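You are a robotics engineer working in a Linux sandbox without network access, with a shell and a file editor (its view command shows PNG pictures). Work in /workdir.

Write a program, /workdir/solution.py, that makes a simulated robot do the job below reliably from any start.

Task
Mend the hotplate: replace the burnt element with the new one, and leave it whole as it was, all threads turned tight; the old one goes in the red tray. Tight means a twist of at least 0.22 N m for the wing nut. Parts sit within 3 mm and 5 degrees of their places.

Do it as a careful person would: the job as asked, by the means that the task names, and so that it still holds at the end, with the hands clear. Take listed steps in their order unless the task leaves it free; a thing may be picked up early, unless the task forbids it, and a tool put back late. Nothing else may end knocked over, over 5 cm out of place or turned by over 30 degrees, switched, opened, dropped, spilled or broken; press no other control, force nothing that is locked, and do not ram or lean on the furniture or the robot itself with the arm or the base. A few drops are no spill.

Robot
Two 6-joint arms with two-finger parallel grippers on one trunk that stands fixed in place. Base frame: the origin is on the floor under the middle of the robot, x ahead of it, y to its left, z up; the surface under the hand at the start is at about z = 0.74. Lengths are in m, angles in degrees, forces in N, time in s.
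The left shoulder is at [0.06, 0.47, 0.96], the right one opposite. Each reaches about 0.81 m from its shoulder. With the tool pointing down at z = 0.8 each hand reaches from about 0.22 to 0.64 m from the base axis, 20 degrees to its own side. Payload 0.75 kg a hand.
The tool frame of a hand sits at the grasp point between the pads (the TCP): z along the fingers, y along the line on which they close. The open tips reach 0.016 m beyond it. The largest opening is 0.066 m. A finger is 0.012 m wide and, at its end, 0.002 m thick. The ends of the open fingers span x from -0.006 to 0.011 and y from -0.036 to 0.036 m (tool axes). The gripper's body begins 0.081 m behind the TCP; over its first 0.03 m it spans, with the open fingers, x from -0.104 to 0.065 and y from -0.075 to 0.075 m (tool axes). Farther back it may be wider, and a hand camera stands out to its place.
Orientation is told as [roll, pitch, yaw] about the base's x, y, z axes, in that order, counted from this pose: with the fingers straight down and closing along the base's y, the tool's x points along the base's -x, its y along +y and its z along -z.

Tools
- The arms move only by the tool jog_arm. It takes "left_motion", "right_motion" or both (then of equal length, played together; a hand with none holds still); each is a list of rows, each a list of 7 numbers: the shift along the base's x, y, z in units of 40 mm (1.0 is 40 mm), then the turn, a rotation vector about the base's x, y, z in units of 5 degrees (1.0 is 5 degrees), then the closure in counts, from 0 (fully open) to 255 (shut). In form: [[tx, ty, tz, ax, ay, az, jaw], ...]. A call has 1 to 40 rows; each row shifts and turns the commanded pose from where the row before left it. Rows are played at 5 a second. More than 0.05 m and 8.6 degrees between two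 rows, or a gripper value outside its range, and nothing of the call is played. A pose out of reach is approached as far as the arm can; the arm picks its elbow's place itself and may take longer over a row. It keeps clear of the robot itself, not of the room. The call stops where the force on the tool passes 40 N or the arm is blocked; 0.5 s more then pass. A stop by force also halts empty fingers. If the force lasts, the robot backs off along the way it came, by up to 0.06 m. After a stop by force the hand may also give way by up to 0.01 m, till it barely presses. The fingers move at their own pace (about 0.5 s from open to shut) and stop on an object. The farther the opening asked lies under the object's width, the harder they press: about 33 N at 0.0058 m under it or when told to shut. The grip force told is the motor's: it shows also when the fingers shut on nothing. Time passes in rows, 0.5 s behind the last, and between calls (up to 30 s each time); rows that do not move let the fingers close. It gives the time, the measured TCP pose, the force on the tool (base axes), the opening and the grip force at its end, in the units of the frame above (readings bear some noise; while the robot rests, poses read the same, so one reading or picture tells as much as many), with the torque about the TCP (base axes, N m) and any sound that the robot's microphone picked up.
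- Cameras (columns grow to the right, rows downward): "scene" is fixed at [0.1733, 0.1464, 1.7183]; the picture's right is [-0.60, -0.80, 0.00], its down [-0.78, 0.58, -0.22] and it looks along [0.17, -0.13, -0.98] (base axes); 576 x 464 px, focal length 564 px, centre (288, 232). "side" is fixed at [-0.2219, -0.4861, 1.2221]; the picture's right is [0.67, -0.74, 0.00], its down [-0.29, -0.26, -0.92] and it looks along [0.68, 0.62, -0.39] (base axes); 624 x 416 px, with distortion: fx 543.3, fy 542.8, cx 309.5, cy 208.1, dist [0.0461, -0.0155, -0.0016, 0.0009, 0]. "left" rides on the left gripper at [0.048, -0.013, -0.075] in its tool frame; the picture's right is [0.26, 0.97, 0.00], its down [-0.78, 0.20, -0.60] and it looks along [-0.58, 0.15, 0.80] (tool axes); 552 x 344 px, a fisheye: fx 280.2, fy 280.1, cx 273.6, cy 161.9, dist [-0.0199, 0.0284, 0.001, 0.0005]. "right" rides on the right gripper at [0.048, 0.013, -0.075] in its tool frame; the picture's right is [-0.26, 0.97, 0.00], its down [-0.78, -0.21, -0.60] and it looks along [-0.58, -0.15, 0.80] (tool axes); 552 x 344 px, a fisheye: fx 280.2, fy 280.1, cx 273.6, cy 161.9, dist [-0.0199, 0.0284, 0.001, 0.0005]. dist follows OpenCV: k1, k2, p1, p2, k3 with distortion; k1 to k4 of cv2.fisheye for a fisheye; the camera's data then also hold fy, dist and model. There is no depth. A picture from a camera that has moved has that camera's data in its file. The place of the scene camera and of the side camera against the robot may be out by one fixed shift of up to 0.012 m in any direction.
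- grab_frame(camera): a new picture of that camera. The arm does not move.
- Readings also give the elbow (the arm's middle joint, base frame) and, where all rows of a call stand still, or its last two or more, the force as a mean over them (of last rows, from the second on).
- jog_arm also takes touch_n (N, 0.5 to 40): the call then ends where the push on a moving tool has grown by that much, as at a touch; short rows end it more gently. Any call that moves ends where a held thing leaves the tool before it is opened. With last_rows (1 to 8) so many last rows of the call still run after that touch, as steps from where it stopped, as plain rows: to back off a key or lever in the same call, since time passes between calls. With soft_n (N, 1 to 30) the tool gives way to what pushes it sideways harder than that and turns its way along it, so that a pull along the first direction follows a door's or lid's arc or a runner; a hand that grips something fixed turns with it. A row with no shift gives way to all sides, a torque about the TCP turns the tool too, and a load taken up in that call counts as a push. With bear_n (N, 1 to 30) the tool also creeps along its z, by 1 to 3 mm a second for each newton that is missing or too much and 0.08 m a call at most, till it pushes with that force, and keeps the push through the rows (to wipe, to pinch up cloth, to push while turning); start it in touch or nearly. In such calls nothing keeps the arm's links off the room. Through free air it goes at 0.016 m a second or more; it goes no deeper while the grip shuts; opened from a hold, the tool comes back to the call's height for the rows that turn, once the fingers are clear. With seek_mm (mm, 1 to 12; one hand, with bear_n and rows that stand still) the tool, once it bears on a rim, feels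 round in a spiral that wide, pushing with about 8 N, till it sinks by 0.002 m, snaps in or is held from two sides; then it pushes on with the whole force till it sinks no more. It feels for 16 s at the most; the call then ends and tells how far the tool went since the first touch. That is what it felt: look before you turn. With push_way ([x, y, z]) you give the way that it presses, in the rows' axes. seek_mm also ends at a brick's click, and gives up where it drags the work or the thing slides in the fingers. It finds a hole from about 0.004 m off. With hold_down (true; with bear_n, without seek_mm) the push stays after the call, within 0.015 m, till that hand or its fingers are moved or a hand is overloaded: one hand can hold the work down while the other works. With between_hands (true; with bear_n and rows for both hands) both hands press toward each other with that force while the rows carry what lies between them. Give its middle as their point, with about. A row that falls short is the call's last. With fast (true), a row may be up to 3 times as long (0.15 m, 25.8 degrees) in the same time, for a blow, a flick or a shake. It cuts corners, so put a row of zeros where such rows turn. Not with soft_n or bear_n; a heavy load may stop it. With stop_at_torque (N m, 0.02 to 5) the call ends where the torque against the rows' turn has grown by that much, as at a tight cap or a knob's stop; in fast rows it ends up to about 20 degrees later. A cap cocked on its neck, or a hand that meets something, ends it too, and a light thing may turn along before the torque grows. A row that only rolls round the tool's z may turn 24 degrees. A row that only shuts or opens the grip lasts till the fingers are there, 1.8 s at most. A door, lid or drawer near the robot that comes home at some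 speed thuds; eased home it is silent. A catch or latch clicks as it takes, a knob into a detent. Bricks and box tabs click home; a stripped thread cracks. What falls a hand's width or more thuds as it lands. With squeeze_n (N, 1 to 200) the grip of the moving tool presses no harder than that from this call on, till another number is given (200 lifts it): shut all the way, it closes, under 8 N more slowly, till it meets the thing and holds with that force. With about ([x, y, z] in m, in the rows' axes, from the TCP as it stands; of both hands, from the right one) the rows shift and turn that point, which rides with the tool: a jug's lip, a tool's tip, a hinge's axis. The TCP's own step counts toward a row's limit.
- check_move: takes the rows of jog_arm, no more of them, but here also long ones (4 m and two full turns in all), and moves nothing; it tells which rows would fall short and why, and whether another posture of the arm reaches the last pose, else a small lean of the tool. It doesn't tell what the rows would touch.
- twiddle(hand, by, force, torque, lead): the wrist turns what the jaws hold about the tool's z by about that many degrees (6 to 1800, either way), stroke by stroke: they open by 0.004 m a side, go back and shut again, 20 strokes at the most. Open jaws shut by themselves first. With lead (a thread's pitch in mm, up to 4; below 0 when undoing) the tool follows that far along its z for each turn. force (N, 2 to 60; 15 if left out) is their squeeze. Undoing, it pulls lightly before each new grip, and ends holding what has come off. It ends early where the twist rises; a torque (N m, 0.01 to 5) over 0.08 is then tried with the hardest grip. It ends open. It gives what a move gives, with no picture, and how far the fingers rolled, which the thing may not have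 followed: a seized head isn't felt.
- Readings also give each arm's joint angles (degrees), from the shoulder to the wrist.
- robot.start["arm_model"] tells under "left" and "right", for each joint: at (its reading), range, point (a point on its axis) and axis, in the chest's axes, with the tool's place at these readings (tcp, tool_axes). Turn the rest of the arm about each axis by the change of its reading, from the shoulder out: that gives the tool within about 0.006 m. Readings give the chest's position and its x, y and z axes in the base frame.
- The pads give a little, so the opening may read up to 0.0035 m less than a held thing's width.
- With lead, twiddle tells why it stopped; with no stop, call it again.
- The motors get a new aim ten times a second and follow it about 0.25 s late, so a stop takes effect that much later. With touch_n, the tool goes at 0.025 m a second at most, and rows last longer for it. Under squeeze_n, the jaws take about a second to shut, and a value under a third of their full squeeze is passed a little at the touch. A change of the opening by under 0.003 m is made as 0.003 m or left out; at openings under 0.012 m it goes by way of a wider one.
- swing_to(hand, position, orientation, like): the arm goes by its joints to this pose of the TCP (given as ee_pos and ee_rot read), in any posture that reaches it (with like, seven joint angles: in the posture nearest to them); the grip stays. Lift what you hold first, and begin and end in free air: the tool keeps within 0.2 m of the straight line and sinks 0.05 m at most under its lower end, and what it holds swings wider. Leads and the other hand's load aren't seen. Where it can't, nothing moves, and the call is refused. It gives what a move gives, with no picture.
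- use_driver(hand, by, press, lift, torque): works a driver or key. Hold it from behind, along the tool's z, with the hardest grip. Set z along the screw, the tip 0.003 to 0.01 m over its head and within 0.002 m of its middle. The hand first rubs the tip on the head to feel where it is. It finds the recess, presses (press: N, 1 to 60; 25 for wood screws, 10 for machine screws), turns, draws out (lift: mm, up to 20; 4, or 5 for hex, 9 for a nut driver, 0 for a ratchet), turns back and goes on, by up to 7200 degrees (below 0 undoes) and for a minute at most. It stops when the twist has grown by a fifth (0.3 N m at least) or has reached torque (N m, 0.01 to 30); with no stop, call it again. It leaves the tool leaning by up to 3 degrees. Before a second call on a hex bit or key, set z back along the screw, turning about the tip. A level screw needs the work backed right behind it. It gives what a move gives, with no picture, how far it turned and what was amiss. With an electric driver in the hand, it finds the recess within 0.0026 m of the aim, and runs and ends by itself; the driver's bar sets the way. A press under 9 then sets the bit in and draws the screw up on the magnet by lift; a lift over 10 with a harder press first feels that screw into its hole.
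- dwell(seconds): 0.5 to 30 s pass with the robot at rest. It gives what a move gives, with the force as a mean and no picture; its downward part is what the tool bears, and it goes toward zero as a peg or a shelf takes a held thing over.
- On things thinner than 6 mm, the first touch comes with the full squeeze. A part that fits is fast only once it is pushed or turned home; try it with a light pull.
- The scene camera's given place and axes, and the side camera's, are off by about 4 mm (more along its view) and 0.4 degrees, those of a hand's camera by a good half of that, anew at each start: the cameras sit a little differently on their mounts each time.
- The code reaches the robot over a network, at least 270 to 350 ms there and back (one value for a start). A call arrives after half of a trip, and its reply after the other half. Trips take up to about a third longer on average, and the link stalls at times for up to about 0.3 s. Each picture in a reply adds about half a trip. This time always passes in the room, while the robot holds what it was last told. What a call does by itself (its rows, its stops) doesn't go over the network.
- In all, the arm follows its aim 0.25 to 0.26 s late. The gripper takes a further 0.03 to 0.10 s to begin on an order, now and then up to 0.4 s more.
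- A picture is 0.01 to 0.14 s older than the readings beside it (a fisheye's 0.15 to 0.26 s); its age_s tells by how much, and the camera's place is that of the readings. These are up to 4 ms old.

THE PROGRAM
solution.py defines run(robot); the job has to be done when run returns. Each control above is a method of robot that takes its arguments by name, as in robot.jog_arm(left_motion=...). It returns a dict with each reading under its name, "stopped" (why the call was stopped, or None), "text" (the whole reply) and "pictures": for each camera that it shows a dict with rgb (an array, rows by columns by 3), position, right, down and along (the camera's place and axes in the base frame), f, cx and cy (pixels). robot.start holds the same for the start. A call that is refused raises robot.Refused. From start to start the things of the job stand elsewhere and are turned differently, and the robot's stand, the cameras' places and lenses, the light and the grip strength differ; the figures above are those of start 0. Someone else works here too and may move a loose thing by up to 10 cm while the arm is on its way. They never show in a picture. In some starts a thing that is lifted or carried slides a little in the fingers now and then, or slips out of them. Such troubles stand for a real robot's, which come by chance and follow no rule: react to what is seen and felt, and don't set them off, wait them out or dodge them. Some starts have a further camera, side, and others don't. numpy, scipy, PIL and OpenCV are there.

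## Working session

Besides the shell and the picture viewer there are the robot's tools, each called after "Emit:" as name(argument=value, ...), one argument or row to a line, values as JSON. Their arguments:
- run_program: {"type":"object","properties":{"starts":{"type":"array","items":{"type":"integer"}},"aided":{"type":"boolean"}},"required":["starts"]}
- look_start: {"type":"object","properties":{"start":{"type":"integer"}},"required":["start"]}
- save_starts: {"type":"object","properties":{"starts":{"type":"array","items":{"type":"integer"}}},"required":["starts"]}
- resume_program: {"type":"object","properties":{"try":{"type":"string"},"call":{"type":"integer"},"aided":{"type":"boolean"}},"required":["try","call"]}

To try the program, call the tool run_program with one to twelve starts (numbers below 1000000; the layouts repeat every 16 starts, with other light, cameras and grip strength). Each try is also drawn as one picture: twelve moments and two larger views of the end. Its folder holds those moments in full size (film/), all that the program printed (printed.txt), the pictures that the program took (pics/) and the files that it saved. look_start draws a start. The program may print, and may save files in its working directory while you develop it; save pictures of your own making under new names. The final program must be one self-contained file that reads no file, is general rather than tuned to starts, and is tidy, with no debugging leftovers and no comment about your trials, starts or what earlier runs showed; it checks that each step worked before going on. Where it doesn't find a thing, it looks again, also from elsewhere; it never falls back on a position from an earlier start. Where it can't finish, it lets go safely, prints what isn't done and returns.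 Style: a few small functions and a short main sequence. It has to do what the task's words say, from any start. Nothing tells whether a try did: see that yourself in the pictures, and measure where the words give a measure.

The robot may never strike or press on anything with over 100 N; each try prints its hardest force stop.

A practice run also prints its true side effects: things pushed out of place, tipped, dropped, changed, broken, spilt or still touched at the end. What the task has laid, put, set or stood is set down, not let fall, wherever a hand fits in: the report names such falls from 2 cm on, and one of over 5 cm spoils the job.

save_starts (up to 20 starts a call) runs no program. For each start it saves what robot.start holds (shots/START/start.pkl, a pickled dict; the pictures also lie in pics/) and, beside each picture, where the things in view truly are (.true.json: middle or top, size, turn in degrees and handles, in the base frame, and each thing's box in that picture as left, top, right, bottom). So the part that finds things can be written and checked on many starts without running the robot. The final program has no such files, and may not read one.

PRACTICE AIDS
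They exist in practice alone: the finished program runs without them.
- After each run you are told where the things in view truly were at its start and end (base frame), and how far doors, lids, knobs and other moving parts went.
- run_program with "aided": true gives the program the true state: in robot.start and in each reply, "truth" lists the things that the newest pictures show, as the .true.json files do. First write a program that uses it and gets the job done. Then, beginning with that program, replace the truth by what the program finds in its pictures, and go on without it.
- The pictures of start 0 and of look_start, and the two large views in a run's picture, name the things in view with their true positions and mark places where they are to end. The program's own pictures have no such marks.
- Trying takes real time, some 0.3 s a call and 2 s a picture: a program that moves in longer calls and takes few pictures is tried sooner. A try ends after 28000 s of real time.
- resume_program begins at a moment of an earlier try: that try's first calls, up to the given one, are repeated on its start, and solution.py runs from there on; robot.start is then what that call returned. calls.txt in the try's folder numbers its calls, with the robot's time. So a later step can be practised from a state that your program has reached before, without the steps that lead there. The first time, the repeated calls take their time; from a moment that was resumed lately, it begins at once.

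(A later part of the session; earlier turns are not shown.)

```bash
cd /workdir && cat src/c_wsearch.py src/d_parts.py src/e_hand.py
```

```text
def hues(colours):
    """Colours as two hues and a brightness, counted from the board's."""
    logs = np.log(np.asarray(colours, np.float32) + 12) - np.log(np.array(PAINT['board'], np.float32) + 12)
    return np.stack([logs[..., 0] - logs[..., 1], logs[..., 2] - logs[..., 1], 0.3 * logs.mean(axis=-1)], axis=-1)


def likeness(colours, paint):
    """How much colours look like a paint rather than the board, from 0 to 1."""
    seen, wanted = hues(colours), hues(paint)
    along = seen @ wanted / (wanted @ wanted)
    aside = np.linalg.norm((seen - along[..., None] * wanted) * (1, 1, 0.4), axis=-1)
    return np.clip(2 * along - 0.3, 0, 1) * np.exp(-(aside / (0.06 + 0.25 * np.linalg.norm(wanted))) ** 2)


def stencils(shape, place, cell):
    """For each telling paint of a shape: its height, and a top view that is positive on it and negative around it."""
    half = np.full(2, int(np.abs(carry(place, shape.points)[:, :2]).max() * 1.2 / cell) + 6) * cell
    grid = level_grid(-half, half, cell) - (0, 0, 20)
    depth, paints = first_hit([(shape, at(z=-20 - place[2, 3]) @ place)], unit(grid.reshape(-1, 3)))
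    heights = (20 + place[2, 3] - depth * 20 / np.linalg.norm(grid, axis=-1).ravel()).reshape(grid.shape[:2])
    for paint in np.unique(paints[paints.any(axis=1)], axis=0):
        mask = np.float32((paints == paint).all(axis=1).reshape(heights.shape))
        if np.linalg.norm(hues(paint)) > 0.1 and mask.sum() > 12:
            around = cv2.dilate(mask, np.ones((7, 7))) - cv2.dilate(mask, np.ones((3, 3)))
            weight = mask.sum() ** 0.3
            yield paint, np.median(heights[mask > 0]), weight * (mask / mask.sum() - 0.8 * around / around.sum())


def search(view, camera, shape, lying, period, area, count=4, cell=2.5 * MM):
    """Likely places of a shape within an area, best first; lying is its pose when it lies at the base frame's axis."""
    ground, yaws = level_grid(*area, cell), np.arange(0, period, 8)
    scores = np.zeros((len(yaws), *ground.shape[:2]), np.float32)
    for paint, height, stencil in stencils(shape, lying, cell):
        pixels = view.project(carry(camera, ground + (0, 0, height)))
        layer = np.float32(likeness(view.sample(pixels), paint) * view.inside(pixels))
        for score, yaw in zip(scores, yaws):
            turn = cv2.getRotationMatrix2D((len(stencil) // 2,) * 2, yaw, 1)
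            score += cv2.filter2D(layer, -1, cv2.warpAffine(stencil, turn, stencil.shape))
    for _ in range(count):
        k, i, j = np.unravel_index(scores.argmax(), scores.shape)
        yield at(*ground[i, j], yaws[k]) @ lying
        scores[np.abs(wrap(yaws - yaws[k], period)) < 30, max(i - 8, 0):i + 9, max(j - 8, 0):j + 9] = -1


# ---------------------------------------------------------------- the parts
# The hotplate's frame stands on the board under the cover's middle, with the socket toward -x.
# Cover, elements and board are drawn where they belong in that frame; nuts and tray have theirs at their feet.

TABLE_TOP, BOARD_TOP = 0.740, 0.752
STUD_Y = (68 * MM, -68 * MM)
COVER_TOP, THREAD_TOP, PITCH = 43 * MM, 50.7 * MM, 1.25 * MM
TRAY_ON_BOARD = at(-20 * MM, -367 * MM)


def arc(radius, end, count):
    return [(radius * np.cos(a), radius * np.sin(a)) for a in np.radians(np.linspace(-end, end, count))]


def element_shape(plug_paint, tube_paint):
    leg = [(-92, 9.1), (-54, 9.1), (-51, 10)]
    path = [(x, -y) for x, y in leg] + arc(46.4, 159.5, 25) + leg[::-1]
    return Shape([(plug_paint, box((-113.2, -91.8), (-18.7, 18.7), (30, 52.3)))]
                 + [('mirror', lathe([(2, 18), (2, 30)], -102.5, y, sides=6)) for y in (-9, 9)]
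                 + [(tube_paint, piece) for piece in tube([(x, y, 34) for x, y in path], 3.85)], 1.5)


def tray_shape():
    def posts(radius, z):
        return [(np.sign(np.cos(corner)) * 100 + radius * np.cos(corner + a),
                 np.sign(np.sin(corner)) * 57.5 + radius * np.sin(corner + a), z)
                for corner in np.radians([45, 135, 225, 315]) for a in np.radians([-45, 0, 45])]

    wall = np.stack([posts(7, 0), posts(10, 27), posts(10, 30), posts(7, 30), posts(4, 4)], axis=1)
    return Shape([('red', posts(7, 0) + posts(7, 4))]
                 + [('red', np.vstack(pair)) for pair in zip(wall, np.roll(wall, 1, axis=0))])


BASE = Shape([('teal', box((-128, 88), (-77.3, 77.3), (0, 8)) + box((-113.3, 73.3), (-92, 92), (0, 8))),
              ('label', box((-116.3, -96), (29, 81.2), (8, 8.3))),
              ('white', box((-115, -90), (-21.6, 21.6), (8, 30))),
              ('mirror', lathe([(80, 8), (80, 39.5)], sides=48))]
             + [('steel', lathe([(4, 38), (4, 59), (2.5, 62)], y=y / MM, sides=16)) for y in STUD_Y])
COVER = Shape([('steel', lathe([(79.8, 38), (79.8, 42.6)], sides=72)),
               ('mirror', lathe([(6.5, 43), (6.5, 54)], sides=12)),
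               ('knob', lathe([(13.9, 54), (13.9, 69.2), (10.8, 72.5)]))]
              + [('hole', lathe([(4.8, 42.6), (4.8, 42.7)], y=y / MM, sides=32)) for y in STUD_Y])
WING = [(7, 0.5), (18.4, 10.3), (18.8, 20.7), (12.3, 21), (7, 12.3)]
NUT = Shape([('brass', lathe([(7.9, 0), (7.9, 9.8)]))]
            + [('brass', [(x, side * y, z) for y, z in WING for x in (-1.6, 1.6)]) for side in (-1, 1)], 1.0)
NEW, BURNT, TRAY = element_shape('white', 'copper'), element_shape('scorched', 'soot'), tray_shape()
BOARD = Shape([('board', box((-215, 135), (-440, 440), (-12, 0))), ('wood', box((-58, -50), (-242, -198), (0, 16)))]
              + [('wood', box((-25, 85), (y - 4, y + 4), (0, 16))) for y in (-190, -250)])
LEAFLET_ROOM = Shape([('mirror', box((140 + 14 * k, 400), (-440, 440), (0, 40 * (k + 1)))) for k in range(7)], 50)
FINGER = Shape([('finger', box((-1.5, 8.4), (0, 1.75), (16,)) + box((-21.9, 20.2), (5.5, 26), (-42,)))])
KNUCKLE = Shape([('mirror', box((-26, 25), (3, 31), (-70, -37)))])
GRIPPER_BODY = Shape([('mirror', box((-35, 35), (-75, 75), (-170, -81))),
                      ('mirror', box((-115, -35), (-28, 28), (-140, -88))),
                      ('mirror', box((35, 66), (-30, 30), (-100, -62)))], 10)

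Grip = namedtuple('Grip', 'tool width bother')
PAD = at(z=-9 * MM)  # the tool frame, seen from the middle of the pads
LEANS = (0, 4, -4, 8, -8, 13, -13, 19, -19, 26, -26, 34, -34)


def grips(x, z, width, yaws):
    """Ways to hold a thing with the pads at (x, 0, z) of its frame; yaws tells how much bother each yaw is."""
    return [Grip(at(x * MM, 0, z * MM, yaw) @ pose(turn=(0, lean, 0)) @ DOWN @ PAD, width * MM,
                 bother + (lean / 10) ** 2) for yaw, bother in yaws.items() for lean in LEANS]


ELEMENT_GRIPS = grips(-102.5, 41, 37.4, {0: 0, 180: 3}) + grips(-102.5, 47, 21.4, {90: 4, -90: 4})
COVER_GRIPS = grips(0, 60, 27.4, {0: 0, 180: 0, 30: 2, -30: 2, 150: 2, -150: 2})
NUT_GRIPS = grips(0, 13, 37.0, {0: 0, 180: 0}) + grips(0, 11.5, 15.0, {90: 14, -90: 14})
# A toppled nut is taken by its wing tips with a corner of the fingers on the ground, leaning toward its top.
SIDE_GRIPS = [Grip(pose(turn=(0, lean, 0)) @ at(yaw=yaw) @ DOWN @ at(-corner * MM, 0, -16 * MM), 36 * MM, 6)
              for yaw, corner, leans in ((0, -1.5, (3, 14, 25, 31, 37)), (180, 8.4, (3, 18, 35, 42, 48)))
              for lean in leans]
ON_ITS_SIDE = [pose(turn=(0, tilt, 0)) @ at(yaw=roll) for tilt, roll in ((90, 18), (90, -18), (115, 0))]


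class Thing:
    """Something on the bench. It rides with what it is on, a hand or another thing.

    period is the turn after which it looks the same; depth is how far it rises from its seat till it is free,
    and effort the most force that this or the way back may take. stances are the ways it can lie on the board.
    """

    def __init__(self, name, shape, period=360, ways=(), depth=0.0, effort=8):
        self.name, self.shape, self.period, self.grips = name, shape, period, ways
        self.depth, self.effort = depth, effort
        self.on = self.local = self.seat = self.lifted_from = None
        self.stances = [raised(Relief([]).rested(shape, stance), BOARD_TOP - TABLE_TOP)
                        for stance in [at()] + ON_ITS_SIDE * (shape is NUT)]
        self.lying = self.stances[0]

    @property
    def place(self):
        """Its pose in the base frame, or None while that is unknown."""
        if self.on:
            return None if self.on.place is None else self.on.place @ self.local
        return self.local

    @property
    def toppled(self):
        return self.on is None and tilt_of(self.place) > 50

    @property
    def handle(self):
        """The frame of its grips: its own, or a level one on the ground under the wings of a toppled nut."""
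        if not self.toppled:
            return self.place
        ground, axis = carry(self.place, self.shape.points)[:, 2].min(), self.place[:3, 2]
        return at(*carry(self.place, (0, 0, 14 * MM))[:2], ground, np.degrees(np.arctan2(axis[1], axis[0])))

    def set(self, place, on):
        self.on, self.local = on, inv(on.place) @ place if on else place


class Relief:
    """A grid on the table: top is the height of some things, widened by a margin; room the bare board all round."""
    CELL, CORNER, SIZE = 2 * MM, np.array([0.0, -0.9]), (450, 900)

    def __init__(self, things, margin=0.0):
        self.top = np.full(self.SIZE, TABLE_TOP, np.float32)
        pieces = [carry(thing.place, corners) for thing in things for corners in thing.shape.pieces]
        for corners in sorted(pieces, key=lambda corners: corners[:, 2].max()):
            cv2.fillConvexPoly(self.top, cv2.convexHull(self.cells(corners)[:, ::-1].copy()), corners[:, 2].max())
        disc = cv2.getStructuringElement(cv2.MORPH_ELLIPSE, (2 * round(margin / self.CELL) + 1,) * 2)
        self.room = self.CELL * cv2.distanceTransform(np.uint8(np.abs(self.top - BOARD_TOP) < MM), cv2.DIST_L2, 3)
        self.top = cv2.dilate(self.top, disc)

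    def cells(self, points):
        cells = np.rint((points[..., :2] - self.CORNER) / self.CELL)
        return np.clip(cells, 0, np.array(self.SIZE) - 1).astype(np.int32)

    def read(self, layer, points):
        cells = self.cells(points)
        return layer[cells[..., 0], cells[..., 1]]

    def dip(self, points):
        """How deep the deepest of these points lies in the things."""
        return (self.read(self.top, points) - points[..., 2]).max(axis=-1)

    def rested(self, shape, place):
        """Where a shape comes to rest if it is lowered from above this place."""
        points = carry(place, np.vstack([shape.points[::5], *shape.pieces]))
        middle = carry(place, shape.middle)
        levers = np.column_stack([np.ones(len(points)), points[:, 1] - middle[1], middle[0] - points[:, 0]])
        rise, *tilt = linprog([1, 0, 0], -levers, points[:, 2] - self.read(self.top, points),
                              bounds=[(None, None), (-0.35, 0.35), (-0.35, 0.35)]).x
        return pose(middle + (0, 0, rise), np.degrees([*tilt, 0])) @ pose(-middle) @ place

    def drawn_up(self, shape, place, eye):
        """The highest pose at which a shape touches the things and looks from eye as it would at place."""
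        way = eye - carry(place, shape.middle)
        lifted = np.array([at(*way * height / way[2]) @ place for height in np.arange(0.05, -MM, -2.5 * MM)])
        return lifted[np.argmax(self.dip(carry_each(lifted, shape.sketch)) > -2 * MM)]


# ---------------------------------------------------------------- one arm

JOINTS = [0, 1, 3, 4, 5, 6]
STIFFNESS = np.radians([160, 250, 500, 90, 110, 10])  # N m for each degree that a joint lags
ROW = np.array([0.04] * 3 + [5] * 3)
FULL_WIDTH = 0.066
REACH = 0.588  # of the wrist from the shoulder, short of a straight elbow
BODY_FRONT = 0.145  # ahead of the shoulders; no nearer does the robot let a tool come down to the bench


class Trouble(Exception):
    """A step did not work out."""


class Arm:
    """The geometry of one arm."""

    def __init__(self, start, side):
        model = start['arm_model'][side]
        chest = pose(start['chest position'])
        chest[:3, :3] = np.transpose(start['chest axes'])
        self.zero, self.limits = np.array(model['at'])[JOINTS], np.array(model['range'])[JOINTS]
        self.axes = unit(np.array(model['axis'])[JOINTS] @ chest[:3, :3].T)
        self.points = carry(chest, np.array(model['point'])[JOINTS])
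        self.rest = told_pose(start, side)
        self.shoulder, self.wrist_in_tool = self.points[1], np.append(carry(inv(self.rest), self.points[4]), 1)
        self.roll_sign = np.sign(self.axes[5] @ self.rest[:3, 2])

    def chain(self, joints):
        """Tool pose at these joint angles, and how it shifts and turns for each degree of each joint."""
        link, axes, points = np.eye(4), [], []
        for axis, point, angle in zip(self.axes, self.points, joints - self.zero):
            axes.append(link[:3, :3] @ axis)
            points.append(carry(link, point))
            link = link @ pose(point, axis * angle) @ pose(-point)
        tool = link @ self.rest
        return tool, np.vstack([np.radians(np.cross(axes, tool[:3, 3] - points)).T, np.transpose(axes)])

    def wrist(self, tool):
        """Where the wrist is, seen from the shoulder."""
        return (tool @ self.wrist_in_tool)[..., :3] - self.shoulder

    def bearing(self, tool):
        wrist = self.wrist(tool)
        return np.degrees(np.arctan2(wrist[..., 1], wrist[..., 0]))

    def solve(self, tool):
        """Joint angles for a tool pose, with the elbow up and the wrist not flipped."""
        waist = self.zero[0] + wrap(self.bearing(tool) - self.bearing(self.rest)) * self.axes[0, 2]
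        joints = np.array([waist, 25, 85, 0, 70, 0])
        joints[5] = turn_of(inv(self.chain(joints)[0]) @ tool)[2] * self.roll_sign
        for _ in range(20):
            now, slope = self.chain(joints)
            miss = gap(tool, now)
            if np.abs(miss / ROW).max() < 2e-4:
                joints[5] = wrap(joints[5])
                return joints
            step = np.linalg.lstsq(slope, miss, rcond=None)[0]
            joints += step * min(1, 35 / np.abs(step).max())
        raise Trouble('a pose is out of reach')

    def manages(self, tool):
        """Whether a tool pose leaves every joint some room."""
        try:
            joints = self.solve(tool)
        except Trouble:
            return False
        return (np.minimum(joints - self.limits[:, 0], self.limits[:, 1] - joints) > (10, 3, 10, 10, 10, 10)).all()

    def slope(self, tool):
        return self.chain(self.solve(tool))[1]

    def lag(self, tool, way):
        """How far each joint comes to rest behind its command when it moves this way (-1, 0 or 1)."""
        reach = np.linalg.norm((tool[:3, 3] - self.shoulder)[:2])
        return np.array([0, -3.1 * reach, -0.2, 0, 0, 0]) + way * np.array([0.08, 2.1 * reach, 0.3, 0.12, 0.2, 0.15])

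    def line(self, start, goal, pace):
        """Poses along a straight line; the wrist rolls the way that its range allows."""
        spin = (self.solve(goal)[5] - self.solve(start)[5]) * self.roll_sign
        spin += wrap(turn_of(inv(start) @ goal)[2] - spin)
        twist = gap(goal @ at(yaw=-spin), start)
        count = np.ceil(max(np.linalg.norm(twist[:3]) / pace, (np.linalg.norm(twist[3:]) + abs(spin)) / 8.4, 1))
        return [nudged(start, twist * t) @ at(yaw=spin * t) for t in np.arange(1, count + 1) / count]

    def facing(self, point, offset):
        """A tool pose, offset from a point, that is turned away from the shoulder and leans only as reach needs."""
        bearing = np.degrees(np.arctan2(*(point - self.shoulder)[1::-1]))
        for lean in range(45):
            tool = at(*point, bearing) @ pose(turn=(0, -lean, 0)) @ DOWN @ offset
            if np.linalg.norm(self.wrist(tool)) < REACH - 3 * MM:
                return tool
        raise Trouble('a place is out of reach')

    def at_height(self, tool, height):
        """A tool pose raised to a height, and drawn in as far as reach needs."""
        tool = raised(tool, max(0, height - tool[2, 3]))
        wrist = self.wrist(tool)
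        excess = max(0, np.linalg.norm(wrist[:2]) - np.sqrt(REACH ** 2 - wrist[2] ** 2))
        return at(*-excess * unit(wrist[:2])) @ tool

    def wrist_bend(self, tools):
        """How far each of some tools points below the line of the forearm."""
        wrist = self.wrist(tools)
        upper, fore = np.linalg.norm(self.points[[2, 4]] - self.points[[1, 2]], axis=1)
        span, out = np.linalg.norm(wrist, axis=1), np.sum(tools[:, :2, 2] * unit(wrist[:, :2]), axis=1)
        sag = np.arccos(np.clip((span ** 2 + fore ** 2 - upper ** 2) / (2 * span * fore), -1, 1))
        return np.degrees(np.arcsin(wrist[:, 2] / span) - sag + np.arctan2(-tools[:, 2, 2], out))

    def strain(self, tools):
        """How awkward each of some tool poses on the bench is for the arm; infinite where it can't work."""
        stretch = np.linalg.norm(self.wrist(tools) + (0, 0, 0.025), axis=-1)
        roll = wrap(yaw_of(tools @ DOWN) - self.bearing(tools))
        tilt, bend = tilt_of(tools @ DOWN), self.wrist_bend(tools)
        room = tools[:, 0, 3] - self.shoulder[0] - BODY_FRONT - 0.052 * np.abs(tools[:, 0, 1])
        strain = (np.maximum(stretch - 0.555, 0) / 0.02) ** 2 + (roll / 110) ** 2 + (tilt / 14) ** 2
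        strain += (np.maximum(0.03 - room, 0) / 0.01) ** 2 + (np.maximum(30 - bend, 0) / 6) ** 2
        works = (stretch < REACH) & (np.abs(roll) < 150) & (tilt < 54) & (room > 0) & (bend > 19) & (bend < 112)
        return np.where(works, strain, np.inf)


def told_pose(reply, side):
    turn = Rotation.from_euler('xyz', reply[f'{side}_ee_rot'], degrees=True).as_rotvec(degrees=True)
    return pose(reply[f'{side}_ee_pos'], turn) @ DOWN


def finger_poses(width):
    return [np.diag([1, side, 1, 1]) @ at(y=width / 2) for side in (1, -1)]


def gripper_points(width):
    """Points on the gripper, in the tool frame."""
    finger = np.vstack([FINGER.sketch[:24], KNUCKLE.sketch[:12]])
    return np.vstack([GRIPPER_BODY.sketch] + [carry(side, finger) for side in finger_poses(width)])


class Hand:
    """An arm with its gripper and camera. Poses given to it are true ones; it corrects its own readings."""

    def __init__(self, robot, side):
        self.robot, self.side, self.reply, self.arm = robot, side, robot.start, Arm(robot.start, side)
        self.place = self.reading = self.command = self.arm.rest
        self.offsets = np.zeros(9)
        self.doubt = np.diag([1.5, 1, 1, 4, 1.5, 1.5, 0.008, 0.008, 0.008]) ** 2
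        self.bias, self.jaw = np.zeros(6), 0
        self.mount = self.told_mount = inv(View(robot.start['pictures'][side]).told) @ self.reading
        self.home = at(0.27, 0.96 * self.arm.shoulder[1], BOARD_TOP + 0.19) @ DOWN
        self.load = self.hold = None
        self.drags = [0.1]  # the twists read while the wrist rolled freely
        self.in_step = self.calibrated = self.located = False

    def __getitem__(self, name):
        return np.array(self.reply[f'{self.side}_{name}'], float)

    def call(self, tool, **arguments):
        try:
            self.reply = getattr(self.robot, tool)(**arguments)
        except self.robot.Refused as refusal:
            self.in_step = False
            raise Trouble(f'{tool} was refused: {refusal}') from refusal
        self.take_reading(told_pose(self.reply, self.side))

    def error_slope(self, tool):
        """How the true pose differs from the reading: by an offset in each joint, and by a shift."""
        return np.hstack([self.arm.slope(tool), np.eye(6)[:, :3]])

    def take_reading(self, reading):
        self.reading, self.place = reading, nudged(reading, self.error_slope(reading) @ self.offsets)

    def reading_for(self, goal):
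        """What the pose will read when the tool is truly at goal."""
        reading = goal
        for _ in range(2):
            reading = nudged(goal, -self.error_slope(reading) @ self.offsets)
        return reading

    def aim(self, reading, way):
        """The command under which the arm, coming this way, gets to a reading."""
        return nudged(reading, self.arm.slope(reading) @ (self.arm.lag(reading, way) + self.bias))

    def get_in_step(self):
        """Gives the arm a known command again, after a stop; it needs free air."""
        if not self.in_step:
            self.bias = np.zeros(6)
            command = self.aim(self.reading, 0)
            position = command[:3, 3].round(4)
            angles = Rotation.from_matrix((command @ DOWN)[:3, :3]).as_euler('xyz', degrees=True)
            self.call('swing_to', hand=self.side, position=position.tolist(), orientation=angles.tolist(),
                      like=self['joint angles'].tolist())
            self.command, self.in_step = pose(position, turn_of(command)), True

    def play(self, steps, rest=2, **options):
        """Plays rows, each a commanded pose or an opening of the fingers; returns why it was stopped, if it was."""
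        rows, commands = [], [self.command]
        for step in [*steps, *[None] * rest]:
            if np.ndim(step) == 0 and step is not None:
                self.jaw = round(255 * (1 - min(step, FULL_WIDTH) / FULL_WIDTH))
            commands.append(pose(step[:3, 3].round(4), turn_of(step)) if np.ndim(step) else commands[-1])
            rows.append([*(gap(commands[-1], commands[-2]) / ROW).round(6).tolist(), self.jaw])
        for first in range(0, len(rows), 40):
            self.call('jog_arm', **{f'{self.side}_motion': rows[first:first + 40]}, **options)
            self.command = commands[min(first + 40, len(rows))]
            stopped = self.reply['stopped'] or 'out of reach' in self.reply['text'] and 'it fell short'
            if stopped:
                self.command, self.in_step = self.reading, False
            if self.load and self['grip_width'] < self.hold.width - 6 * MM:
                lost = self.load
                self.let_go(None)
                raise Trouble(f'the {lost.name} slipped out of the fingers')
            if stopped:
                return stopped
        return None

    def slide(self):
        """How far the load has slid or turned in the fingers since they shut, in mm or degrees."""
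        moved = inv(self.hold.tool) @ inv(self.load.local)
        return max(np.linalg.norm(moved[:3, 3]) / MM, np.linalg.norm(turn_of(moved)) / 2)

    def let_go(self, onto):
        self.load.set(self.load.place, onto)
        self.load = None

    def go(self, *goals, pace=0.03):
        """Moves along straight lines through true poses."""
        readings = [self.reading] + [self.reading_for(goal) for goal in goals]
        ways = np.clip(np.diff([self.arm.solve(reading) for reading in readings], axis=0) / 0.3, -1, 1)
        commands = [self.command] + [self.aim(*pair) for pair in zip(readings[1:], ways)]
        stopped = self.play([row for ends in zip(commands, commands[1:]) for row in self.arm.line(*ends, pace)])
        if stopped:
            raise Trouble(f'the {self.side} hand was held up: {stopped}')

    def turns_for(self, miss, wrist):
        """The turns of the joints that make up for a miss; without the wrist, for its shift alone."""
        slope = self.arm.slope(self.reading)
        if wrist:
            return np.linalg.solve(slope, miss)
        return np.append(np.linalg.solve(slope[:3, :3], miss[:3]), np.zeros(3))

    def turn_joints(self, turns, way, push=0.0):
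        """Turns the joints a little, and adds what it takes to push upward with so many newtons."""
        slope = self.arm.slope(self.reading)
        command = self.aim(nudged(self.reading, slope @ turns), way)
        command = nudged(command, slope @ (np.degrees(slope[2] * push) / STIFFNESS))
        return self.play(self.arm.line(self.command, command, 8 * MM))

    def settle(self, goal, within=0.5 * MM, tries=15):
        """Brings the tool to a nearby goal. The wrist sticks and slips, so the last bit is left to the big joints."""
        for attempt in range(tries):
            miss, slack = gap(goal, self.place), within * (1 + attempt / 7)
            aligned = np.linalg.norm(miss[3:]) < min(1300 * slack, 2)
            if aligned and np.linalg.norm(miss[:3] * (1, 1, 0.4)) < slack:
                return
            turns, before = self.turns_for(miss, not aligned), self.arm.solve(self.reading)
            if aligned and abs(miss[2]) < slack and abs(turns[1]) < 0.15:
                turns[:3] = np.insert(np.linalg.solve(self.arm.slope(self.reading)[:2, [0, 2]], miss[:2]), 1, 0)
            way = np.sign(turns) * (np.abs(turns) > 0.025)
            if self.turn_joints(turns, way):
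                break
            short = turns - wrap(self.arm.solve(self.reading) - before)
            self.bias = np.clip(self.bias + 0.7 * np.abs(way) * np.clip(short, -0.4, 0.4), -1, 1)
        if not near(goal, self.place, 4 * MM, 3):
            self.in_step = False
            raise Trouble(f'the {self.side} hand does not get to its place')

    def force(self, goal, limit, wrist=True, step=3 * MM):
        """Pushes or pulls the tool straight up or down to goal, ever harder up to limit; returns what is left."""
        effort, left = 0.0, (goal - self.place)[2, 3]
        sign = np.sign(left)
        most = limit + (13 if sign > 0 else 4)  # the joints' friction reads as force, too
        while left * sign > 0.5 * MM and effort < 1.5 * limit + 6 and -sign * self['contact_force'][2] < most:
            turns = self.turns_for(gap(raised(goal, sign * step - left), self.place), wrist)
            stopped = self.turn_joints(turns, np.clip(turns / 0.1, -1, 1), sign * effort)
            gone, left = sign * (left - (goal - self.place)[2, 3]), (goal - self.place)[2, 3]
            effort = max(0.0, effort + 5 * (1 - gone / (0.6 * step)))
            if stopped:
                break
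        return left * sign

    def ease(self):
        """Stops pressing, and stays where it is."""
        self.play(self.arm.line(self.command, self.aim(self.reading, 0), 8 * MM))

    def rolls(self, angle, pace=22, rise=0.0):
        """Rows that roll the wrist alone, counterclockwise from above for a positive angle."""
        count = max(1, np.ceil(abs(angle) / pace))
        return [raised(self.command, rise * t) @ at(yaw=-angle * t) for t in np.arange(1, count + 1) / count]

    def grip(self, width):
        self.play([width], rest=4)
        return float(self['grip_width'])

    def fingers(self, shapes=(FINGER, KNUCKLE)):
        """The fingers, in the camera's frame."""
        return [(shape, self.mount @ side) for shape in shapes for side in finger_poses(float(self['grip_width']))]

    @property
    def camera(self):
        """From the base frame to the camera's."""
        return self.mount @ inv(self.place)

    def picture(self):
        view = View(self.robot.grab_frame(camera=self.side)['pictures'][self.side])
        self.take_reading(view.told @ self.told_mount)
        return view

    def calibrate(self, view):
        """Finds how the camera sits on its mount from the fingers in its picture."""
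        found = Fit(view, self.fingers([FINGER]), self.fingers([KNUCKLE]), self.told_mount,
                    [2 * MM, 2 * MM, 3 * MM, 0.2, 0.2, 0.2], (20, 12, 6, 3, 2, 2))
        if found.share > 0.85:
            self.mount, self.calibrated = found.motion @ self.mount, True

    def locate(self, view, landmarks, others, shifts=((0, 0),)):
        """Corrects the readings by things whose places are known; shifts say how far off these may seem to be."""
        camera, pivot = self.camera, pose(self.place[:3, 3])
        root = np.linalg.cholesky(self.doubt + np.diag([0.1] * 3 + [0.2] * 3 + [0.3 * MM] * 3) ** 2)
        spread = -self.error_slope(self.reading) @ root
        lever = landmarks[0].place[:3, 3] - pivot[:3, 3]
        seeming = (spread[:3] + np.radians(np.cross(spread[3:].T, lever)).T)[:2]
        found = best_fit(Fit(view, seen_by(camera, landmarks), self.fingers() + seen_by(camera, others),
                             camera @ pivot, spread, reaches, np.linalg.pinv(seeming) @ shift)
                         for shift in shifts for reaches in (NARROW, WIDE))
        if found.share > 0.55 and found.count > 60:
            self.offsets = self.offsets + root @ found.amount
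            self.doubt = root @ inv(np.eye(9) * 0.9 + found.sureness * 0.1) @ root.T
            self.take_reading(self.reading)
            self.arm.shoulder, self.located = self.arm.points[1] + self.offsets[6:], True
        return found
```

```bash
cd /workdir && cat src/f_bench.py src/g_move.py
```

```text
# ---------------------------------------------------------------- what is where

IN_HAND = [3 * MM, 0.6 * MM, 3 * MM, 2, 7, 3]  # how far off things may be: along and about their own axes
ON_SEAT = [0.8 * MM, 0.8 * MM, 2 * MM, 1, 1, 10]
STANDING = [8 * MM, 8 * MM, 4 * MM, 0.3, 0.3, 6]
LYING = [8 * MM, 8 * MM, 4 * MM, 5, 5, 8]
SLIDES = [pose((x * MM, 0, z * MM), (0, turn, 0)) for x, z, turn in
          ((0, 0, 0), (0, 0, 12), (0, 0, -12), (0, 6, 0), (5, 0, 0), (-5, 0, 0), (0, 13, 0), (0, 0, 25), (0, 0, -25))]
WITHIN_REACH = (0.08, -0.6), (0.72, 0.75)
ASTRAY = sorted(((x * 15 * MM, y * 15 * MM) for x in range(-2, 3) for y in range(-2, 3)), key=np.linalg.norm)


class Bench:
    """The things and the hands, and the ways of seeing where the things are."""

    def __init__(self, robot):
        self.robot, self.hands = robot, (Hand(robot, 'left'), Hand(robot, 'right'))
        self.cameras = [name for name in ('scene', 'side') if name in robot.start['pictures']]
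        self.base, self.tray, self.board = Thing('hotplate', BASE), Thing('tray', TRAY, 180), Thing('board', BOARD)
        self.cover = Thing('cover', COVER, 180, COVER_GRIPS, 24 * MM)
        self.burnt = Thing('burnt element', BURNT, 360, ELEMENT_GRIPS, 12.5 * MM, 30)
        self.new = Thing('new element', NEW, 360, ELEMENT_GRIPS, 12.5 * MM, 25)
        self.nuts = [Thing(f'{side} wing nut', NUT, 180, NUT_GRIPS, 11.5 * MM) for side in ('left', 'right')]
        self.parts = [self.burnt, self.new, self.cover, *self.nuts]
        for part, seat in zip(self.parts, [at()] * 3 + [at(0, y, COVER_TOP) for y in STUD_Y]):
            part.seat = seat
            if part is not self.new:
                part.on, part.local = self.base, seat
        self.dice = np.random.default_rng(0)
        self.leaflet = Thing('leaflet', LEAFLET_ROOM)
        self.leaflet.on, self.leaflet.local = self.board, at()

    def things(self, *but):
        """The things whose places are known."""
        return [thing for thing in (self.board, self.base, self.tray, *self.parts)
                if thing not in but and thing.place is not None]

    def relief(self, margin, *but):
        return Relief([self.leaflet] * (self.board.place is not None) + self.things(*but), margin)

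    def holder(self, thing):
        return thing.on if thing.on in self.hands else None

    def lies_free(self, thing):
        """Whether a thing lies on the bare board, clear of all else."""
        relief = self.relief(0, thing)
        return thing.on is None and relief.read(relief.room, carry(thing.place, thing.shape.filled)).min() > 3 * MM

    def in_tray(self, thing):
        points = carry(inv(self.tray.place) @ thing.place, thing.shape.sketch)
        return thing.on is None and (np.abs(points) < (0.108, 0.066, 0.06)).all()

    def expected(self, thing):
        """Poses to try for a thing where it should be, each with how far off it may be."""
        if thing is self.board:
            return [(place, STANDING) for place in (self.base.place, self.tray.place @ inv(TRAY_ON_BOARD))]
        if thing.on is self.base and thing in self.nuts:
            return [(thing.place @ at(yaw=turn), ON_SEAT) for turn in (0, 30, -30, 60, -60, 90)]
        if thing.on is self.base:
            return [(self.base.place @ thing.seat, ON_SEAT), (thing.place, ON_SEAT)]
        if thing.place is None or not thing.grips:
            return [(thing.place, STANDING)] * (thing.place is not None)
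        ground, places = Relief(self.things(thing)), (thing.place, thing.lifted_from)
        fallen = [ground.rested(thing.shape, place) for place in places if place is not None]
        return [(place, LYING) for place in (fallen[0], thing.place, *fallen[1:])]

    def look_alikes(self, part):
        """The pieces of other things that could be taken for a part."""
        for other in self.things(part):
            for corners, paint in zip(other.shape.pieces, other.shape.paint):
                if other.shape is part.shape or part.shape is NUT and tuple(paint) in (PAINT['label'], PAINT['wood']):
                    yield carry(other.place, corners)

    def spotted(self, thing, view, camera):
        """Poses to try for a thing anywhere in a picture, each with how far off it may be."""
        if not thing.grips:
            for place in search(view, camera, thing.shape, thing.lying, thing.period, WITHIN_REACH):
                yield place, STANDING
            return
        ground, board = Relief(self.things(thing)), carry(self.board.place, BOARD.pieces[0])[:, :2]
        area = board.min(axis=0) - 0.04, board.max(axis=0) + 0.03
        if thing in self.nuts and thing.on is not self.base:
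            yield from ((self.base.place @ thing.seat @ at(z=4 * MM, yaw=yaw), ON_SEAT) for yaw in range(0, 180, 30))
        for stance in thing.stances:
            period = thing.period if stance is thing.lying else 360
            for place in search(view, camera, thing.shape, stance, period, area):
                if thing.place is not None and abs(wrap(yaw_of(place) - yaw_of(thing.place))) > thing.period / 2:
                    place = place @ at(yaw=180)
                higher = ground.drawn_up(thing.shape, place, inv(camera)[:3, 3])
                for guess in [place] + [higher] * (not near(higher, place, 12 * MM, 1)):
                    yield ground.rested(thing.shape, guess), LYING

    def find(self, thing, view, camera, blockers=(), sure=0.55):
        """Looks for a thing that no hand holds; returns whether it was found. Elsewhere, it has to fit surely."""
        def fits(guesses, picture):
            return (Fit(picture, [(thing.shape, camera @ place)], others, camera @ place, spread, reaches)
                    for place, spread in guesses for reaches in (NARROW, WIDE))

        others = [*blockers, *seen_by(camera, [other for other in self.things(thing) if other.on is not thing])]
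        found = best_fit(fits(self.expected(thing), view))
        if thing is not self.board and (not found or found.share < (0.58 if thing.on is self.base else 0.7)):
            rest = view.without(carry(camera, corners) for corners in self.look_alikes(thing))
            elsewhere = best_fit(fits(self.spotted(thing, rest, camera), rest), 0.9)
            if elsewhere.merit > max(sure, found.merit + 0.08 if found else 0):
                found = elsewhere
        if not found or found.merit < 0.42 and thing is not self.board:
            return False
        seen = found.motion @ found.pivot
        self.record(thing, inv(camera) @ seen, MM + 0.01 * np.linalg.norm(seen[:3, 3]))
        return True

    def record(self, thing, place, doubt=0.0):
        """Notes a thing's place, whose height is in some doubt; a part that is on its seat rides with the hotplate."""
        thing.lifted_from = None
        if not thing.grips:
            return thing.set(at(*place[:2, 3], BOARD_TOP, yaw_of(place)), None)
        off = inv(self.base.place @ thing.seat) @ place
        over_seat, height = np.linalg.norm(off[:2, 3]) < 4 * MM and tilt_of(off) < 30, off[2, 3]
        if thing in self.nuts and over_seat and -6 * MM < height < 15 * MM:
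            if thing.on is self.base:  # the turns made tell a nut's height better than one picture does
                turned = wrap(yaw_of(off) - yaw_of(thing.local), 180)
                counted = thing.local[2, 3] - COVER_TOP + PITCH * turned / 360
                height = np.clip(counted, height - doubt, height + doubt)
            thing.on, thing.local = self.base, thing.seat @ at(z=height, yaw=yaw_of(off))
        else:
            seated = over_seat and height < thing.depth and abs(yaw_of(off)) < 6
            thing.set(place, self.base if seated and thing not in self.nuts else None)

    def find_in_hand(self, hand, view):
        """Sees how the load lies in the fingers."""
        load, pads = hand.load, hand.place @ inv(PAD)
        others = hand.fingers() + seen_by(hand.camera, self.things(load))
        found = best_fit(Fit(view, seen_by(hand.camera @ pads @ slide @ inv(pads), [load]), others,
                             hand.camera @ pads @ slide, IN_HAND, reaches)
                         for slide in SLIDES for reaches in (NARROW, WIDE))
        if found.merit > 0.42:
            load.set(inv(hand.camera) @ found.motion @ found.pivot @ inv(pads) @ load.place, hand)

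    def landmark(self, point):
        return min(self.base, self.tray, key=lambda thing: np.linalg.norm(thing.place[:3, 3] - point))

    def orient(self, hand, view):
        """Sees in a hand's picture where that hand is; returns the landmark if that is not where it should be."""
        mark = self.landmark(hand.place[:3, 3])
        marks = [mark] + [self.cover] * (self.cover.on is mark)
        if not hand.calibrated and not hand.load:
            hand.calibrate(view)
        if not hand.located:
            hand.locate(view, marks, self.things(*marks), ASTRAY)
        if hand.located and np.linalg.norm(gap(mark.place, hand.place)[:2]) < 0.24:
            found = hand.locate(view, marks, self.things(*marks))
            return mark if found.count > 150 and found.share < 0.4 else None
        return None

    def look(self, hand, thing=None, onto=None):
        """Takes a picture from a hand, to see where the hand is and then where the thing is.

        The cover hides the hotplate, so a hand that deals with it keeps to what it has seen of the hotplate before.
        """
        view = hand.picture()
        blind = thing is self.cover and thing.on is not self.base and hand.located
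        astray = None if blind else self.orient(hand, view)
        if not hand.located or astray and astray is onto:
            raise Trouble(f'the {hand.side} camera does not see the {self.landmark(hand.place[:3, 3]).name}')
        if thing and thing is hand.load:
            self.find_in_hand(hand, view)
        elif thing and not self.find(thing, view, hand.camera, hand.fingers()):
            raise Trouble(f'the {hand.side} camera does not see the {thing.name}')

    def sights(self):
        """Pictures of the bench: from the fixed cameras with the arms out of the way, and then from the hands."""
        self.park(*self.hands)
        for name in self.cameras:
            view = View(self.robot.grab_frame(camera=name)['pictures'][name])
            yield view, inv(view.told), []
        for hand in self.hands:
            for x, share in [] if hand.load else [(0.38, 0.4), (0.38, 0.8), (0.36, 0.0)]:
                point = np.array([x, share * hand.arm.shoulder[1], BOARD_TOP + 0.05])
                self.travel(hand, hand.arm.facing(point, self.vantage()))
                view = hand.picture()
                if self.base.place is not None and self.tray.place is not None:
                    self.orient(hand, view)
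                yield view, hand.camera, hand.fingers()

    def survey(self, wanted, closely=False):
        """Finds the things on the bench anew, and looks on till it has the wanted one and all that is unknown.

        With closely, a wanted thing that lies about counts as found only when a hand's camera has seen it.
        """
        missing = [self.base, self.tray, self.board]
        missing += [part for part in self.parts if part.on is None or part is wanted and not self.holder(part)]
        needed = [thing for thing in missing if thing in (self.base, wanted) or thing.place is None]
        for hand in self.hands:
            hand.located = hand.located and bool(hand.load)
        for view, camera, fingers in self.sights():
            for thing in list(missing):
                ready = thing in (self.base, self.tray) or self.base not in missing and self.tray.place is not None
                too_far = closely and thing is wanted and thing.on is None and not fingers
                if ready and not too_far and self.find(thing, view, camera, fingers, 0.55 if thing in needed else 0.68):
                    missing.remove(thing)
            needed = [thing for thing in needed if thing in missing]
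            if not needed:
                return
        raise Trouble('no camera sees the ' + ' or the '.join(thing.name for thing in needed))

    def vantage(self):
        """The tool frame, seen from a point that its camera is to see well; no two are quite the same."""
        return at(50 * MM, 0, -140 * MM) @ at(*self.dice.uniform(-12 * MM, 12 * MM, 2))

    def travel(self, hand, goal):
        """Takes a hand, with its load, up, over everything on the way, and down to goal."""
        if goal is not hand.home:
            self.park(*(other for other in self.hands if other is not hand))
        points = gripper_points(float(hand['grip_width']))
        if hand.load:
            points = np.vstack([points, carry(hand.load.local, hand.load.shape.sketch)])
        path = np.array([hand.place] + hand.arm.line(hand.place, goal, 0.01))
        height = np.max(path[:, 2, 3] + self.relief(12 * MM, hand.load).dip(carry_each(path, points)))
        height += (26 if hand.load else 16) * MM
        rise = hand.arm.at_height(hand.place, height)
        if not hand.in_step and rise[2, 3] > hand.place[2, 3]:
            hand.go(rise, pace=0.015)
        hand.get_in_step()
        if height > goal[2, 3]:
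            hand.go(rise, hand.arm.at_height(goal, height))
            hand.go(goal, pace=0.012)
        else:
            hand.go(rise, goal)

    def park(self, *hands):
        for hand in hands:
            if not near(hand.place, hand.home, 0.05, 20):
                self.travel(hand, hand.home)

    def inspect(self, hand, thing):
        """Has a hand see a thing from above; first the hand finds out where it is itself, if it hasn't yet."""
        if not hand.load:
            hand.grip(FULL_WIDTH)
        middle = carry(thing.place, thing.shape.sketch).mean(axis=0)
        if not hand.located:
            mark = raised(self.landmark(middle).place, 0.06)[:3, 3]
            self.travel(hand, hand.arm.facing(mark, at(30 * MM) @ self.vantage()))
            self.look(hand)
        self.travel(hand, hand.arm.facing(middle, self.vantage()))
        self.look(hand, thing)


# ---------------------------------------------------------------- moving things

SPARE = 18 * MM  # how much wider than a thing the fingers open
FEELS = [(0, 0, 0), (0, 0, 0), (1.5, 1.5, 0), (-1.5, -1.5, 0), (1.5, -1.5, 0), (-1.5, 1.5, 0), (0, 0, 2), (0, 0, -2)]
Leg = namedtuple('Leg', 'hand grip place last cost')


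def free_spots(bench, thing, stance, period):
    """The poses in which a thing would lie on the bare board in a stance, and how unhandy each of them is."""
    relief = bench.relief(0, thing)
    spots = np.array([bench.board.place @ at(x, y, -BOARD_TOP, yaw) @ stance
                      for x in np.arange(-0.19, 0.12, 0.02) for y in np.arange(-0.41, 0.42, 0.02)
                      for yaw in range(0, period, 15)])
    room = relief.read(relief.room, carry_each(spots, thing.shape.filled)).min(axis=1)
    way = np.linalg.norm(carry_each(spots, thing.shape.middle[None])[:, 0] - thing.place[:3, 3], axis=1)
    return spots[room > 10 * MM], ((np.maximum(35 * MM - room, 0) / (15 * MM)) ** 2 + 4 * way)[room > 10 * MM]


def strains(options, places, relief, seated):
    """How awkward each hand and grip is with the thing at each place; infinite if out of reach or blocked."""
    table = []
    for hand, grip in options:
        tools = places @ grip.tool
        strain = hand.arm.strain(tools) + grip.bother * (4 if seated else 0.5)
        within = np.isfinite(strain)
        dip = relief.dip(carry_each(tools[within], gripper_points(grip.width + SPARE)))
        strain[within] += np.where(dip < 4 * MM, (np.maximum(dip + 2 * MM, 0) / (1.5 * MM)) ** 2, np.inf)
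        table.append(strain)
    return np.array(table)


def best_leg(bench, thing, places, dislike, seating, stance):
    """The first leg of the best way for a thing to one of the places: straight there, or lying in a stance between."""
    relief, holder = bench.relief(3 * MM, thing), bench.holder(thing)
    handle = inv(thing.place) @ thing.handle
    options = [(hand, grip) for hand in bench.hands for grip in (SIDE_GRIPS if thing.toppled else thing.grips)]
    sunk = max(0, BOARD_TOP - carry(thing.place, thing.shape.points)[:, 2].min())
    start = strains(options, raised(thing.handle, sunk)[None], relief, thing.on is bench.base)
    for row, (hand, grip) in zip(start, options):
        if holder or np.isfinite(row[0]) and not hand.arm.manages(thing.handle @ grip.tool):
            row[0] = np.inf
    if holder:
        loose = (max(holder.slide() - 6, 0) / 3) ** 2
        options.append((holder, Grip(inv(thing.local), holder.hold.width, holder.hold.bother + loose)))
        start = np.append(start, [[0]], axis=0)
    end = strains(options, places @ handle, relief, seating) + dislike
    costs, last = start + end, True
    if stance is not None and costs.min(initial=np.inf) > 6:
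        spots, unhandy = free_spots(bench, thing, stance, 360 if thing.toppled else thing.period)
        between = strains(options, spots @ handle, relief, False) + unhandy / 2
        relayed = start + between + (between + end.min(axis=1, keepdims=True, initial=np.inf)).min(axis=0) + 2
        if relayed.min(initial=np.inf) < costs.min(initial=np.inf):
            costs, last, places = relayed, False, spots
    for option, place in zip(*np.unravel_index(np.argsort(costs, axis=None)[:500], costs.shape)):
        hand, grip = options[option]
        if np.isfinite(costs[option, place]) and hand.arm.manages(places[place] @ handle @ grip.tool):
            return Leg(hand, grip, places[place], last, costs[option, place])
    return None


def righting_leg(bench, nut):
    """A leg that stands a toppled nut up, or nearly so: let go on the rim of its foot, it drops upright."""
    spots, unhandy = (values[::7] for values in free_spots(bench, nut, nut.lying, 360))
    leans = np.array([0, 12, -12, 21, -21, 30, -30])
    places = np.vstack([spots @ pose((0, 0, 8 * MM * np.sin(np.radians(abs(lean)))), (0, lean, 0)) for lean in leans])
    stance = raised(inv(nut.handle) @ nut.place, BOARD_TOP) if nut.toppled else None
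    leg = best_leg(bench, nut, places, ((leans[:, None] / 9) ** 2 + unhandy).ravel(), False, stance)
    return leg and leg._replace(last=False)


def plan(bench, thing, goals, onto=None, dislike=0.0):
    """The next leg of a thing's way to one of the goals, or None if there is no way."""
    places, stance = (onto.place @ goals, thing.lying) if onto else (goals, None)
    leg = None if thing.toppled else best_leg(bench, thing, places, dislike, onto is bench.base, stance)
    return righting_leg(bench, thing) if thing in bench.nuts and not leg else leg


def take(bench, hand, thing, grip):
    """Grips a thing and lifts it clear; returns whether it lay, and then hangs in the fingers, as planned."""
    planned = thing.handle
    hand.grip(grip.width + SPARE)
    bench.travel(hand, thing.handle @ grip.tool @ at(z=-40 * MM))
    bench.look(hand, thing)
    if not near(thing.handle, planned, 15 * MM, 12):
        return False
    hand.go(thing.handle @ grip.tool @ at(z=-7 * MM), pace=0.008)
    with suppress(Trouble):  # the fingers may shade it now; their opening will tell whether it is there
        bench.look(hand, thing)
    if not near(thing.handle @ grip.tool, hand.place, 16 * MM, 12):
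        raise Trouble(f'the {thing.name} has moved')
    hand.settle(raised(thing.handle @ grip.tool, 2.5 * MM * thing.toppled), 0.7 * MM)
    if thing.toppled:
        hand.force(raised(hand.place, -8 * MM), 4, wrist=False, step=2 * MM)
        hand.ease()
    if abs(hand.grip(0) - grip.width) > 3 * MM:
        raise Trouble(f'the fingers missed the {thing.name}')
    was_on, thing.lifted_from = thing.on, thing.place
    thing.set(thing.place, hand)
    hand.load, hand.hold = thing, grip._replace(tool=inv(thing.local))
    if was_on is bench.base and hand.force(raised(hand.place, thing.depth), thing.effort) > 3 * MM:
        hand.ease()
        hand.let_go(was_on)
        raise Trouble(f'the {thing.name} does not come off')
    hand.go(hand.arm.at_height(hand.place, hand.place[2, 3] + 15 * MM), pace=0.006)
    bench.look(hand, thing)
    return hand.slide() < 5


def press_on(bench, hand, place):
    """Feels the load onto its pins or studs and presses it down till it is at place."""
    thing = hand.load
    for x, y, yaw in FEELS:
        goal = at(x * MM, y * MM) @ place @ inv(thing.local) @ at(yaw=yaw)
        hand.settle(raised(goal, thing.depth + 2.5 * MM))
        entered = hand.force(raised(goal, thing.depth - 4 * MM), 9, wrist=False, step=2 * MM) < 1.5 * MM
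        if entered:
            goal[:2, 3] = hand.place[:2, 3]
            hand.force(raised(goal, -3 * MM), thing.effort)
        hand.ease()
        bench.look(hand, thing)
        if entered and thing.place[2, 3] < place[2, 3] + 3 * MM:
            return
        hand.go(raised(place, thing.depth + 7 * MM) @ inv(thing.local), pace=0.006)
        bench.look(hand, thing, bench.base)
    raise Trouble(f'the {thing.name} does not go onto its seat')


def put(bench, hand, place, onto):
    """Sets the load down at a place, or presses it onto its seat there; returns False if it slid on the way."""
    thing, seat, slide = hand.load, onto is bench.base, hand.slide()

    def tool(height=0.0):
        return raised(place, height) @ inv(thing.local)

    bench.travel(hand, hand.arm.at_height(tool(), tool(seat * thing.depth + 24 * MM)[2, 3]))
    bench.look(hand, thing, onto)
    if hand.slide() > slide + 5:
        return False
    hand.go(tool(seat * thing.depth + 7 * MM), pace=0.006)
    bench.look(hand, thing)
    if seat:
        press_on(bench, hand, place)
    else:
        hand.settle(tool(5 * MM), 1.5 * MM)
        hand.force(tool(-5 * MM), 5)
        hand.ease()
    hand.let_go(None)
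    bench.record(thing, place)
    hand.grip(hand.hold.width + SPARE)
    hand.go(hand.arm.at_height(hand.place, hand.place[2, 3] + 35 * MM), pace=0.008)
    bench.look(hand, thing)
    return True


def move(bench, thing, goals, onto=None, dislike=0.0):
    """Brings a thing to one of the goals, which are poses on another thing or in the base frame."""
    def next_leg():
        leg = plan(bench, thing, goals, onto, dislike)
        if not leg:
            raise Trouble(f'no hand can bring the {thing.name} to its place')
        return leg

    for _ in range(9):
        leg, looked = next_leg(), []
        while not bench.holder(thing) and leg.hand not in looked:
            looked.append(leg.hand)
            if thing is bench.cover and onto is bench.base:
                bench.inspect(leg.hand, onto)
            if not near(leg.hand.place, thing.handle @ leg.grip.tool, 0.05, 180):
                bench.inspect(leg.hand, thing)
                leg = next_leg()
        if not bench.holder(thing) and not take(bench, leg.hand, thing, leg.grip):
            continue
        if put(bench, leg.hand, leg.place, onto if leg.last else None) and leg.last:
            return
    raise Trouble(f'the {thing.name} does not get to its place')


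def set_aside(bench, thing):
    """Lays a thing well within the board, but away from its middle, where the hands pass things to each other."""
    spots, unhandy = free_spots(bench, thing, thing.lying, thing.period)
    x, y, _ = carry_each(spots, thing.shape.middle[None])[:, 0].T
    off_centre = np.maximum(np.abs(x - bench.board.place[0, 3] + 0.035) - 0.04, 0)
    move(bench, thing, spots, dislike=2 * unhandy + 30 * off_centre + 60 * np.maximum(0, 0.26 - np.abs(y)))


# ---------------------------------------------------------------- turning nuts

HUB_WIDTH, WINGS_CLEAR = 14.5 * MM, 52 * MM
TIGHT = 0.45  # N m over the wrist's own friction


def around(hand, nut, roll=0.0):
    """The tool pose with the finger tips beside a nut's hub; the tips lie a little off the tool's axis."""
    return hand.arm.facing(carry(nut.place, (0, 0, 10.8 * MM)), PAD) @ at(yaw=-roll) @ at(-1.5 * MM)


def on_hub(hand):
    return abs(hand['grip_width'] - HUB_WIDTH) < 3 * MM


def reach_for(bench, nut):
    """Brings the nearer hand down around a nut on its stud."""
    hand = min(bench.hands, key=lambda hand: np.linalg.norm(hand.arm.shoulder - nut.place[:3, 3]))
    if not near(hand.place, around(hand, nut), 0.06, 90):
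        bench.inspect(hand, nut)
    hand.grip(WINGS_CLEAR)
    bench.travel(hand, around(hand, nut) @ at(z=-35 * MM))
    bench.look(hand, nut)
    hand.go(around(hand, nut), pace=0.008)
    return hand


def half_turn(bench, hand, nut, sense, pace=22, **options):
    """Grips a nut's hub across its wings and turns it up (1) or down (-1); returns whether that was stopped."""
    bench.look(hand, nut)
    if nut.on is not bench.base:
        raise Trouble(f'the {nut.name} is not on its stud')
    across = yaw_of(nut.place) + 90 - yaw_of(around(hand, nut) @ DOWN)
    start = wrap(across + 45 * sense, 180) - 45 * sense
    angle = 90 * sense - start
    hand.play(hand.rolls(start), rest=0)
    hand.settle(around(hand, nut, start), 0.8 * MM)
    settled = hand.place
    hand.grip(0)
    if not on_hub(hand) or (inv(settled) @ hand.place)[0, 3] > 2 * MM:  # the round hub has pushed the tips off
        raise Trouble(f'the fingers missed the {nut.name}')
    rise = PITCH * angle / 360
    starting = sense < 0 and nut.local[2, 3] > THREAD_TOP - 1.5 * PITCH
    if hand.play(hand.rolls(angle, pace, rise - 3 * MM * starting), **options):
        return True
    hand.drags.append(abs(hand['moment'][2]))
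    nut.local = nut.local @ at(z=min(rise, THREAD_TOP - nut.local[2, 3]), yaw=angle)
    hand.play([WINGS_CLEAR, None, *hand.rolls(-90 * sense)])
    return False


def unscrew(bench, nut):
    """Turns a nut up to the end of its thread, and half a turn more."""
    hand, off_thread = reach_for(bench, nut), False
    for _ in range(22):
        loose = nut.local[2, 3] > COVER_TOP + 2 * MM
        if half_turn(bench, hand, nut, 1, **({'stop_at_torque': 0.25} if loose else {})):
            hand.grip(WINGS_CLEAR)
            if nut.local[2, 3] < THREAD_TOP - PITCH:
                raise Trouble(f'the {nut.name} does not turn')
            return
        if off_thread:
            return
        off_thread = nut.local[2, 3] > THREAD_TOP - 0.1 * MM


def tighten(hand):
    """Turns on in small steps till the twist is there; returns whether it got there."""
    for _ in range(22):
        if hand.play(hand.rolls(-3)) or not on_hub(hand):
            break
        if hand['moment'][2] > TIGHT + max(0.1, np.median(hand.drags)):
            return True
    return False


def screw_down(bench, nut):
    hand = reach_for(bench, nut)
    for _ in range(24):
        if half_turn(bench, hand, nut, -1, 22 if nut.local[2, 3] > COVER_TOP + 2.2 * MM else 8, stop_at_torque=0.2):
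            break
    tight = on_hub(hand) and tighten(hand)
    nut.local = nut.local @ at(yaw=yaw_of(hand.place @ DOWN) + 90 - yaw_of(nut.place))
    hand.grip(WINGS_CLEAR)
    hand.go(around(hand, nut) @ at(z=-25 * MM), pace=0.008)
    bench.look(hand, nut)
    if not tight or nut.on is not bench.base or nut.local[2, 3] > COVER_TOP + 2 * MM:
        raise Trouble(f'the {nut.name} is not tight on the cover')
```

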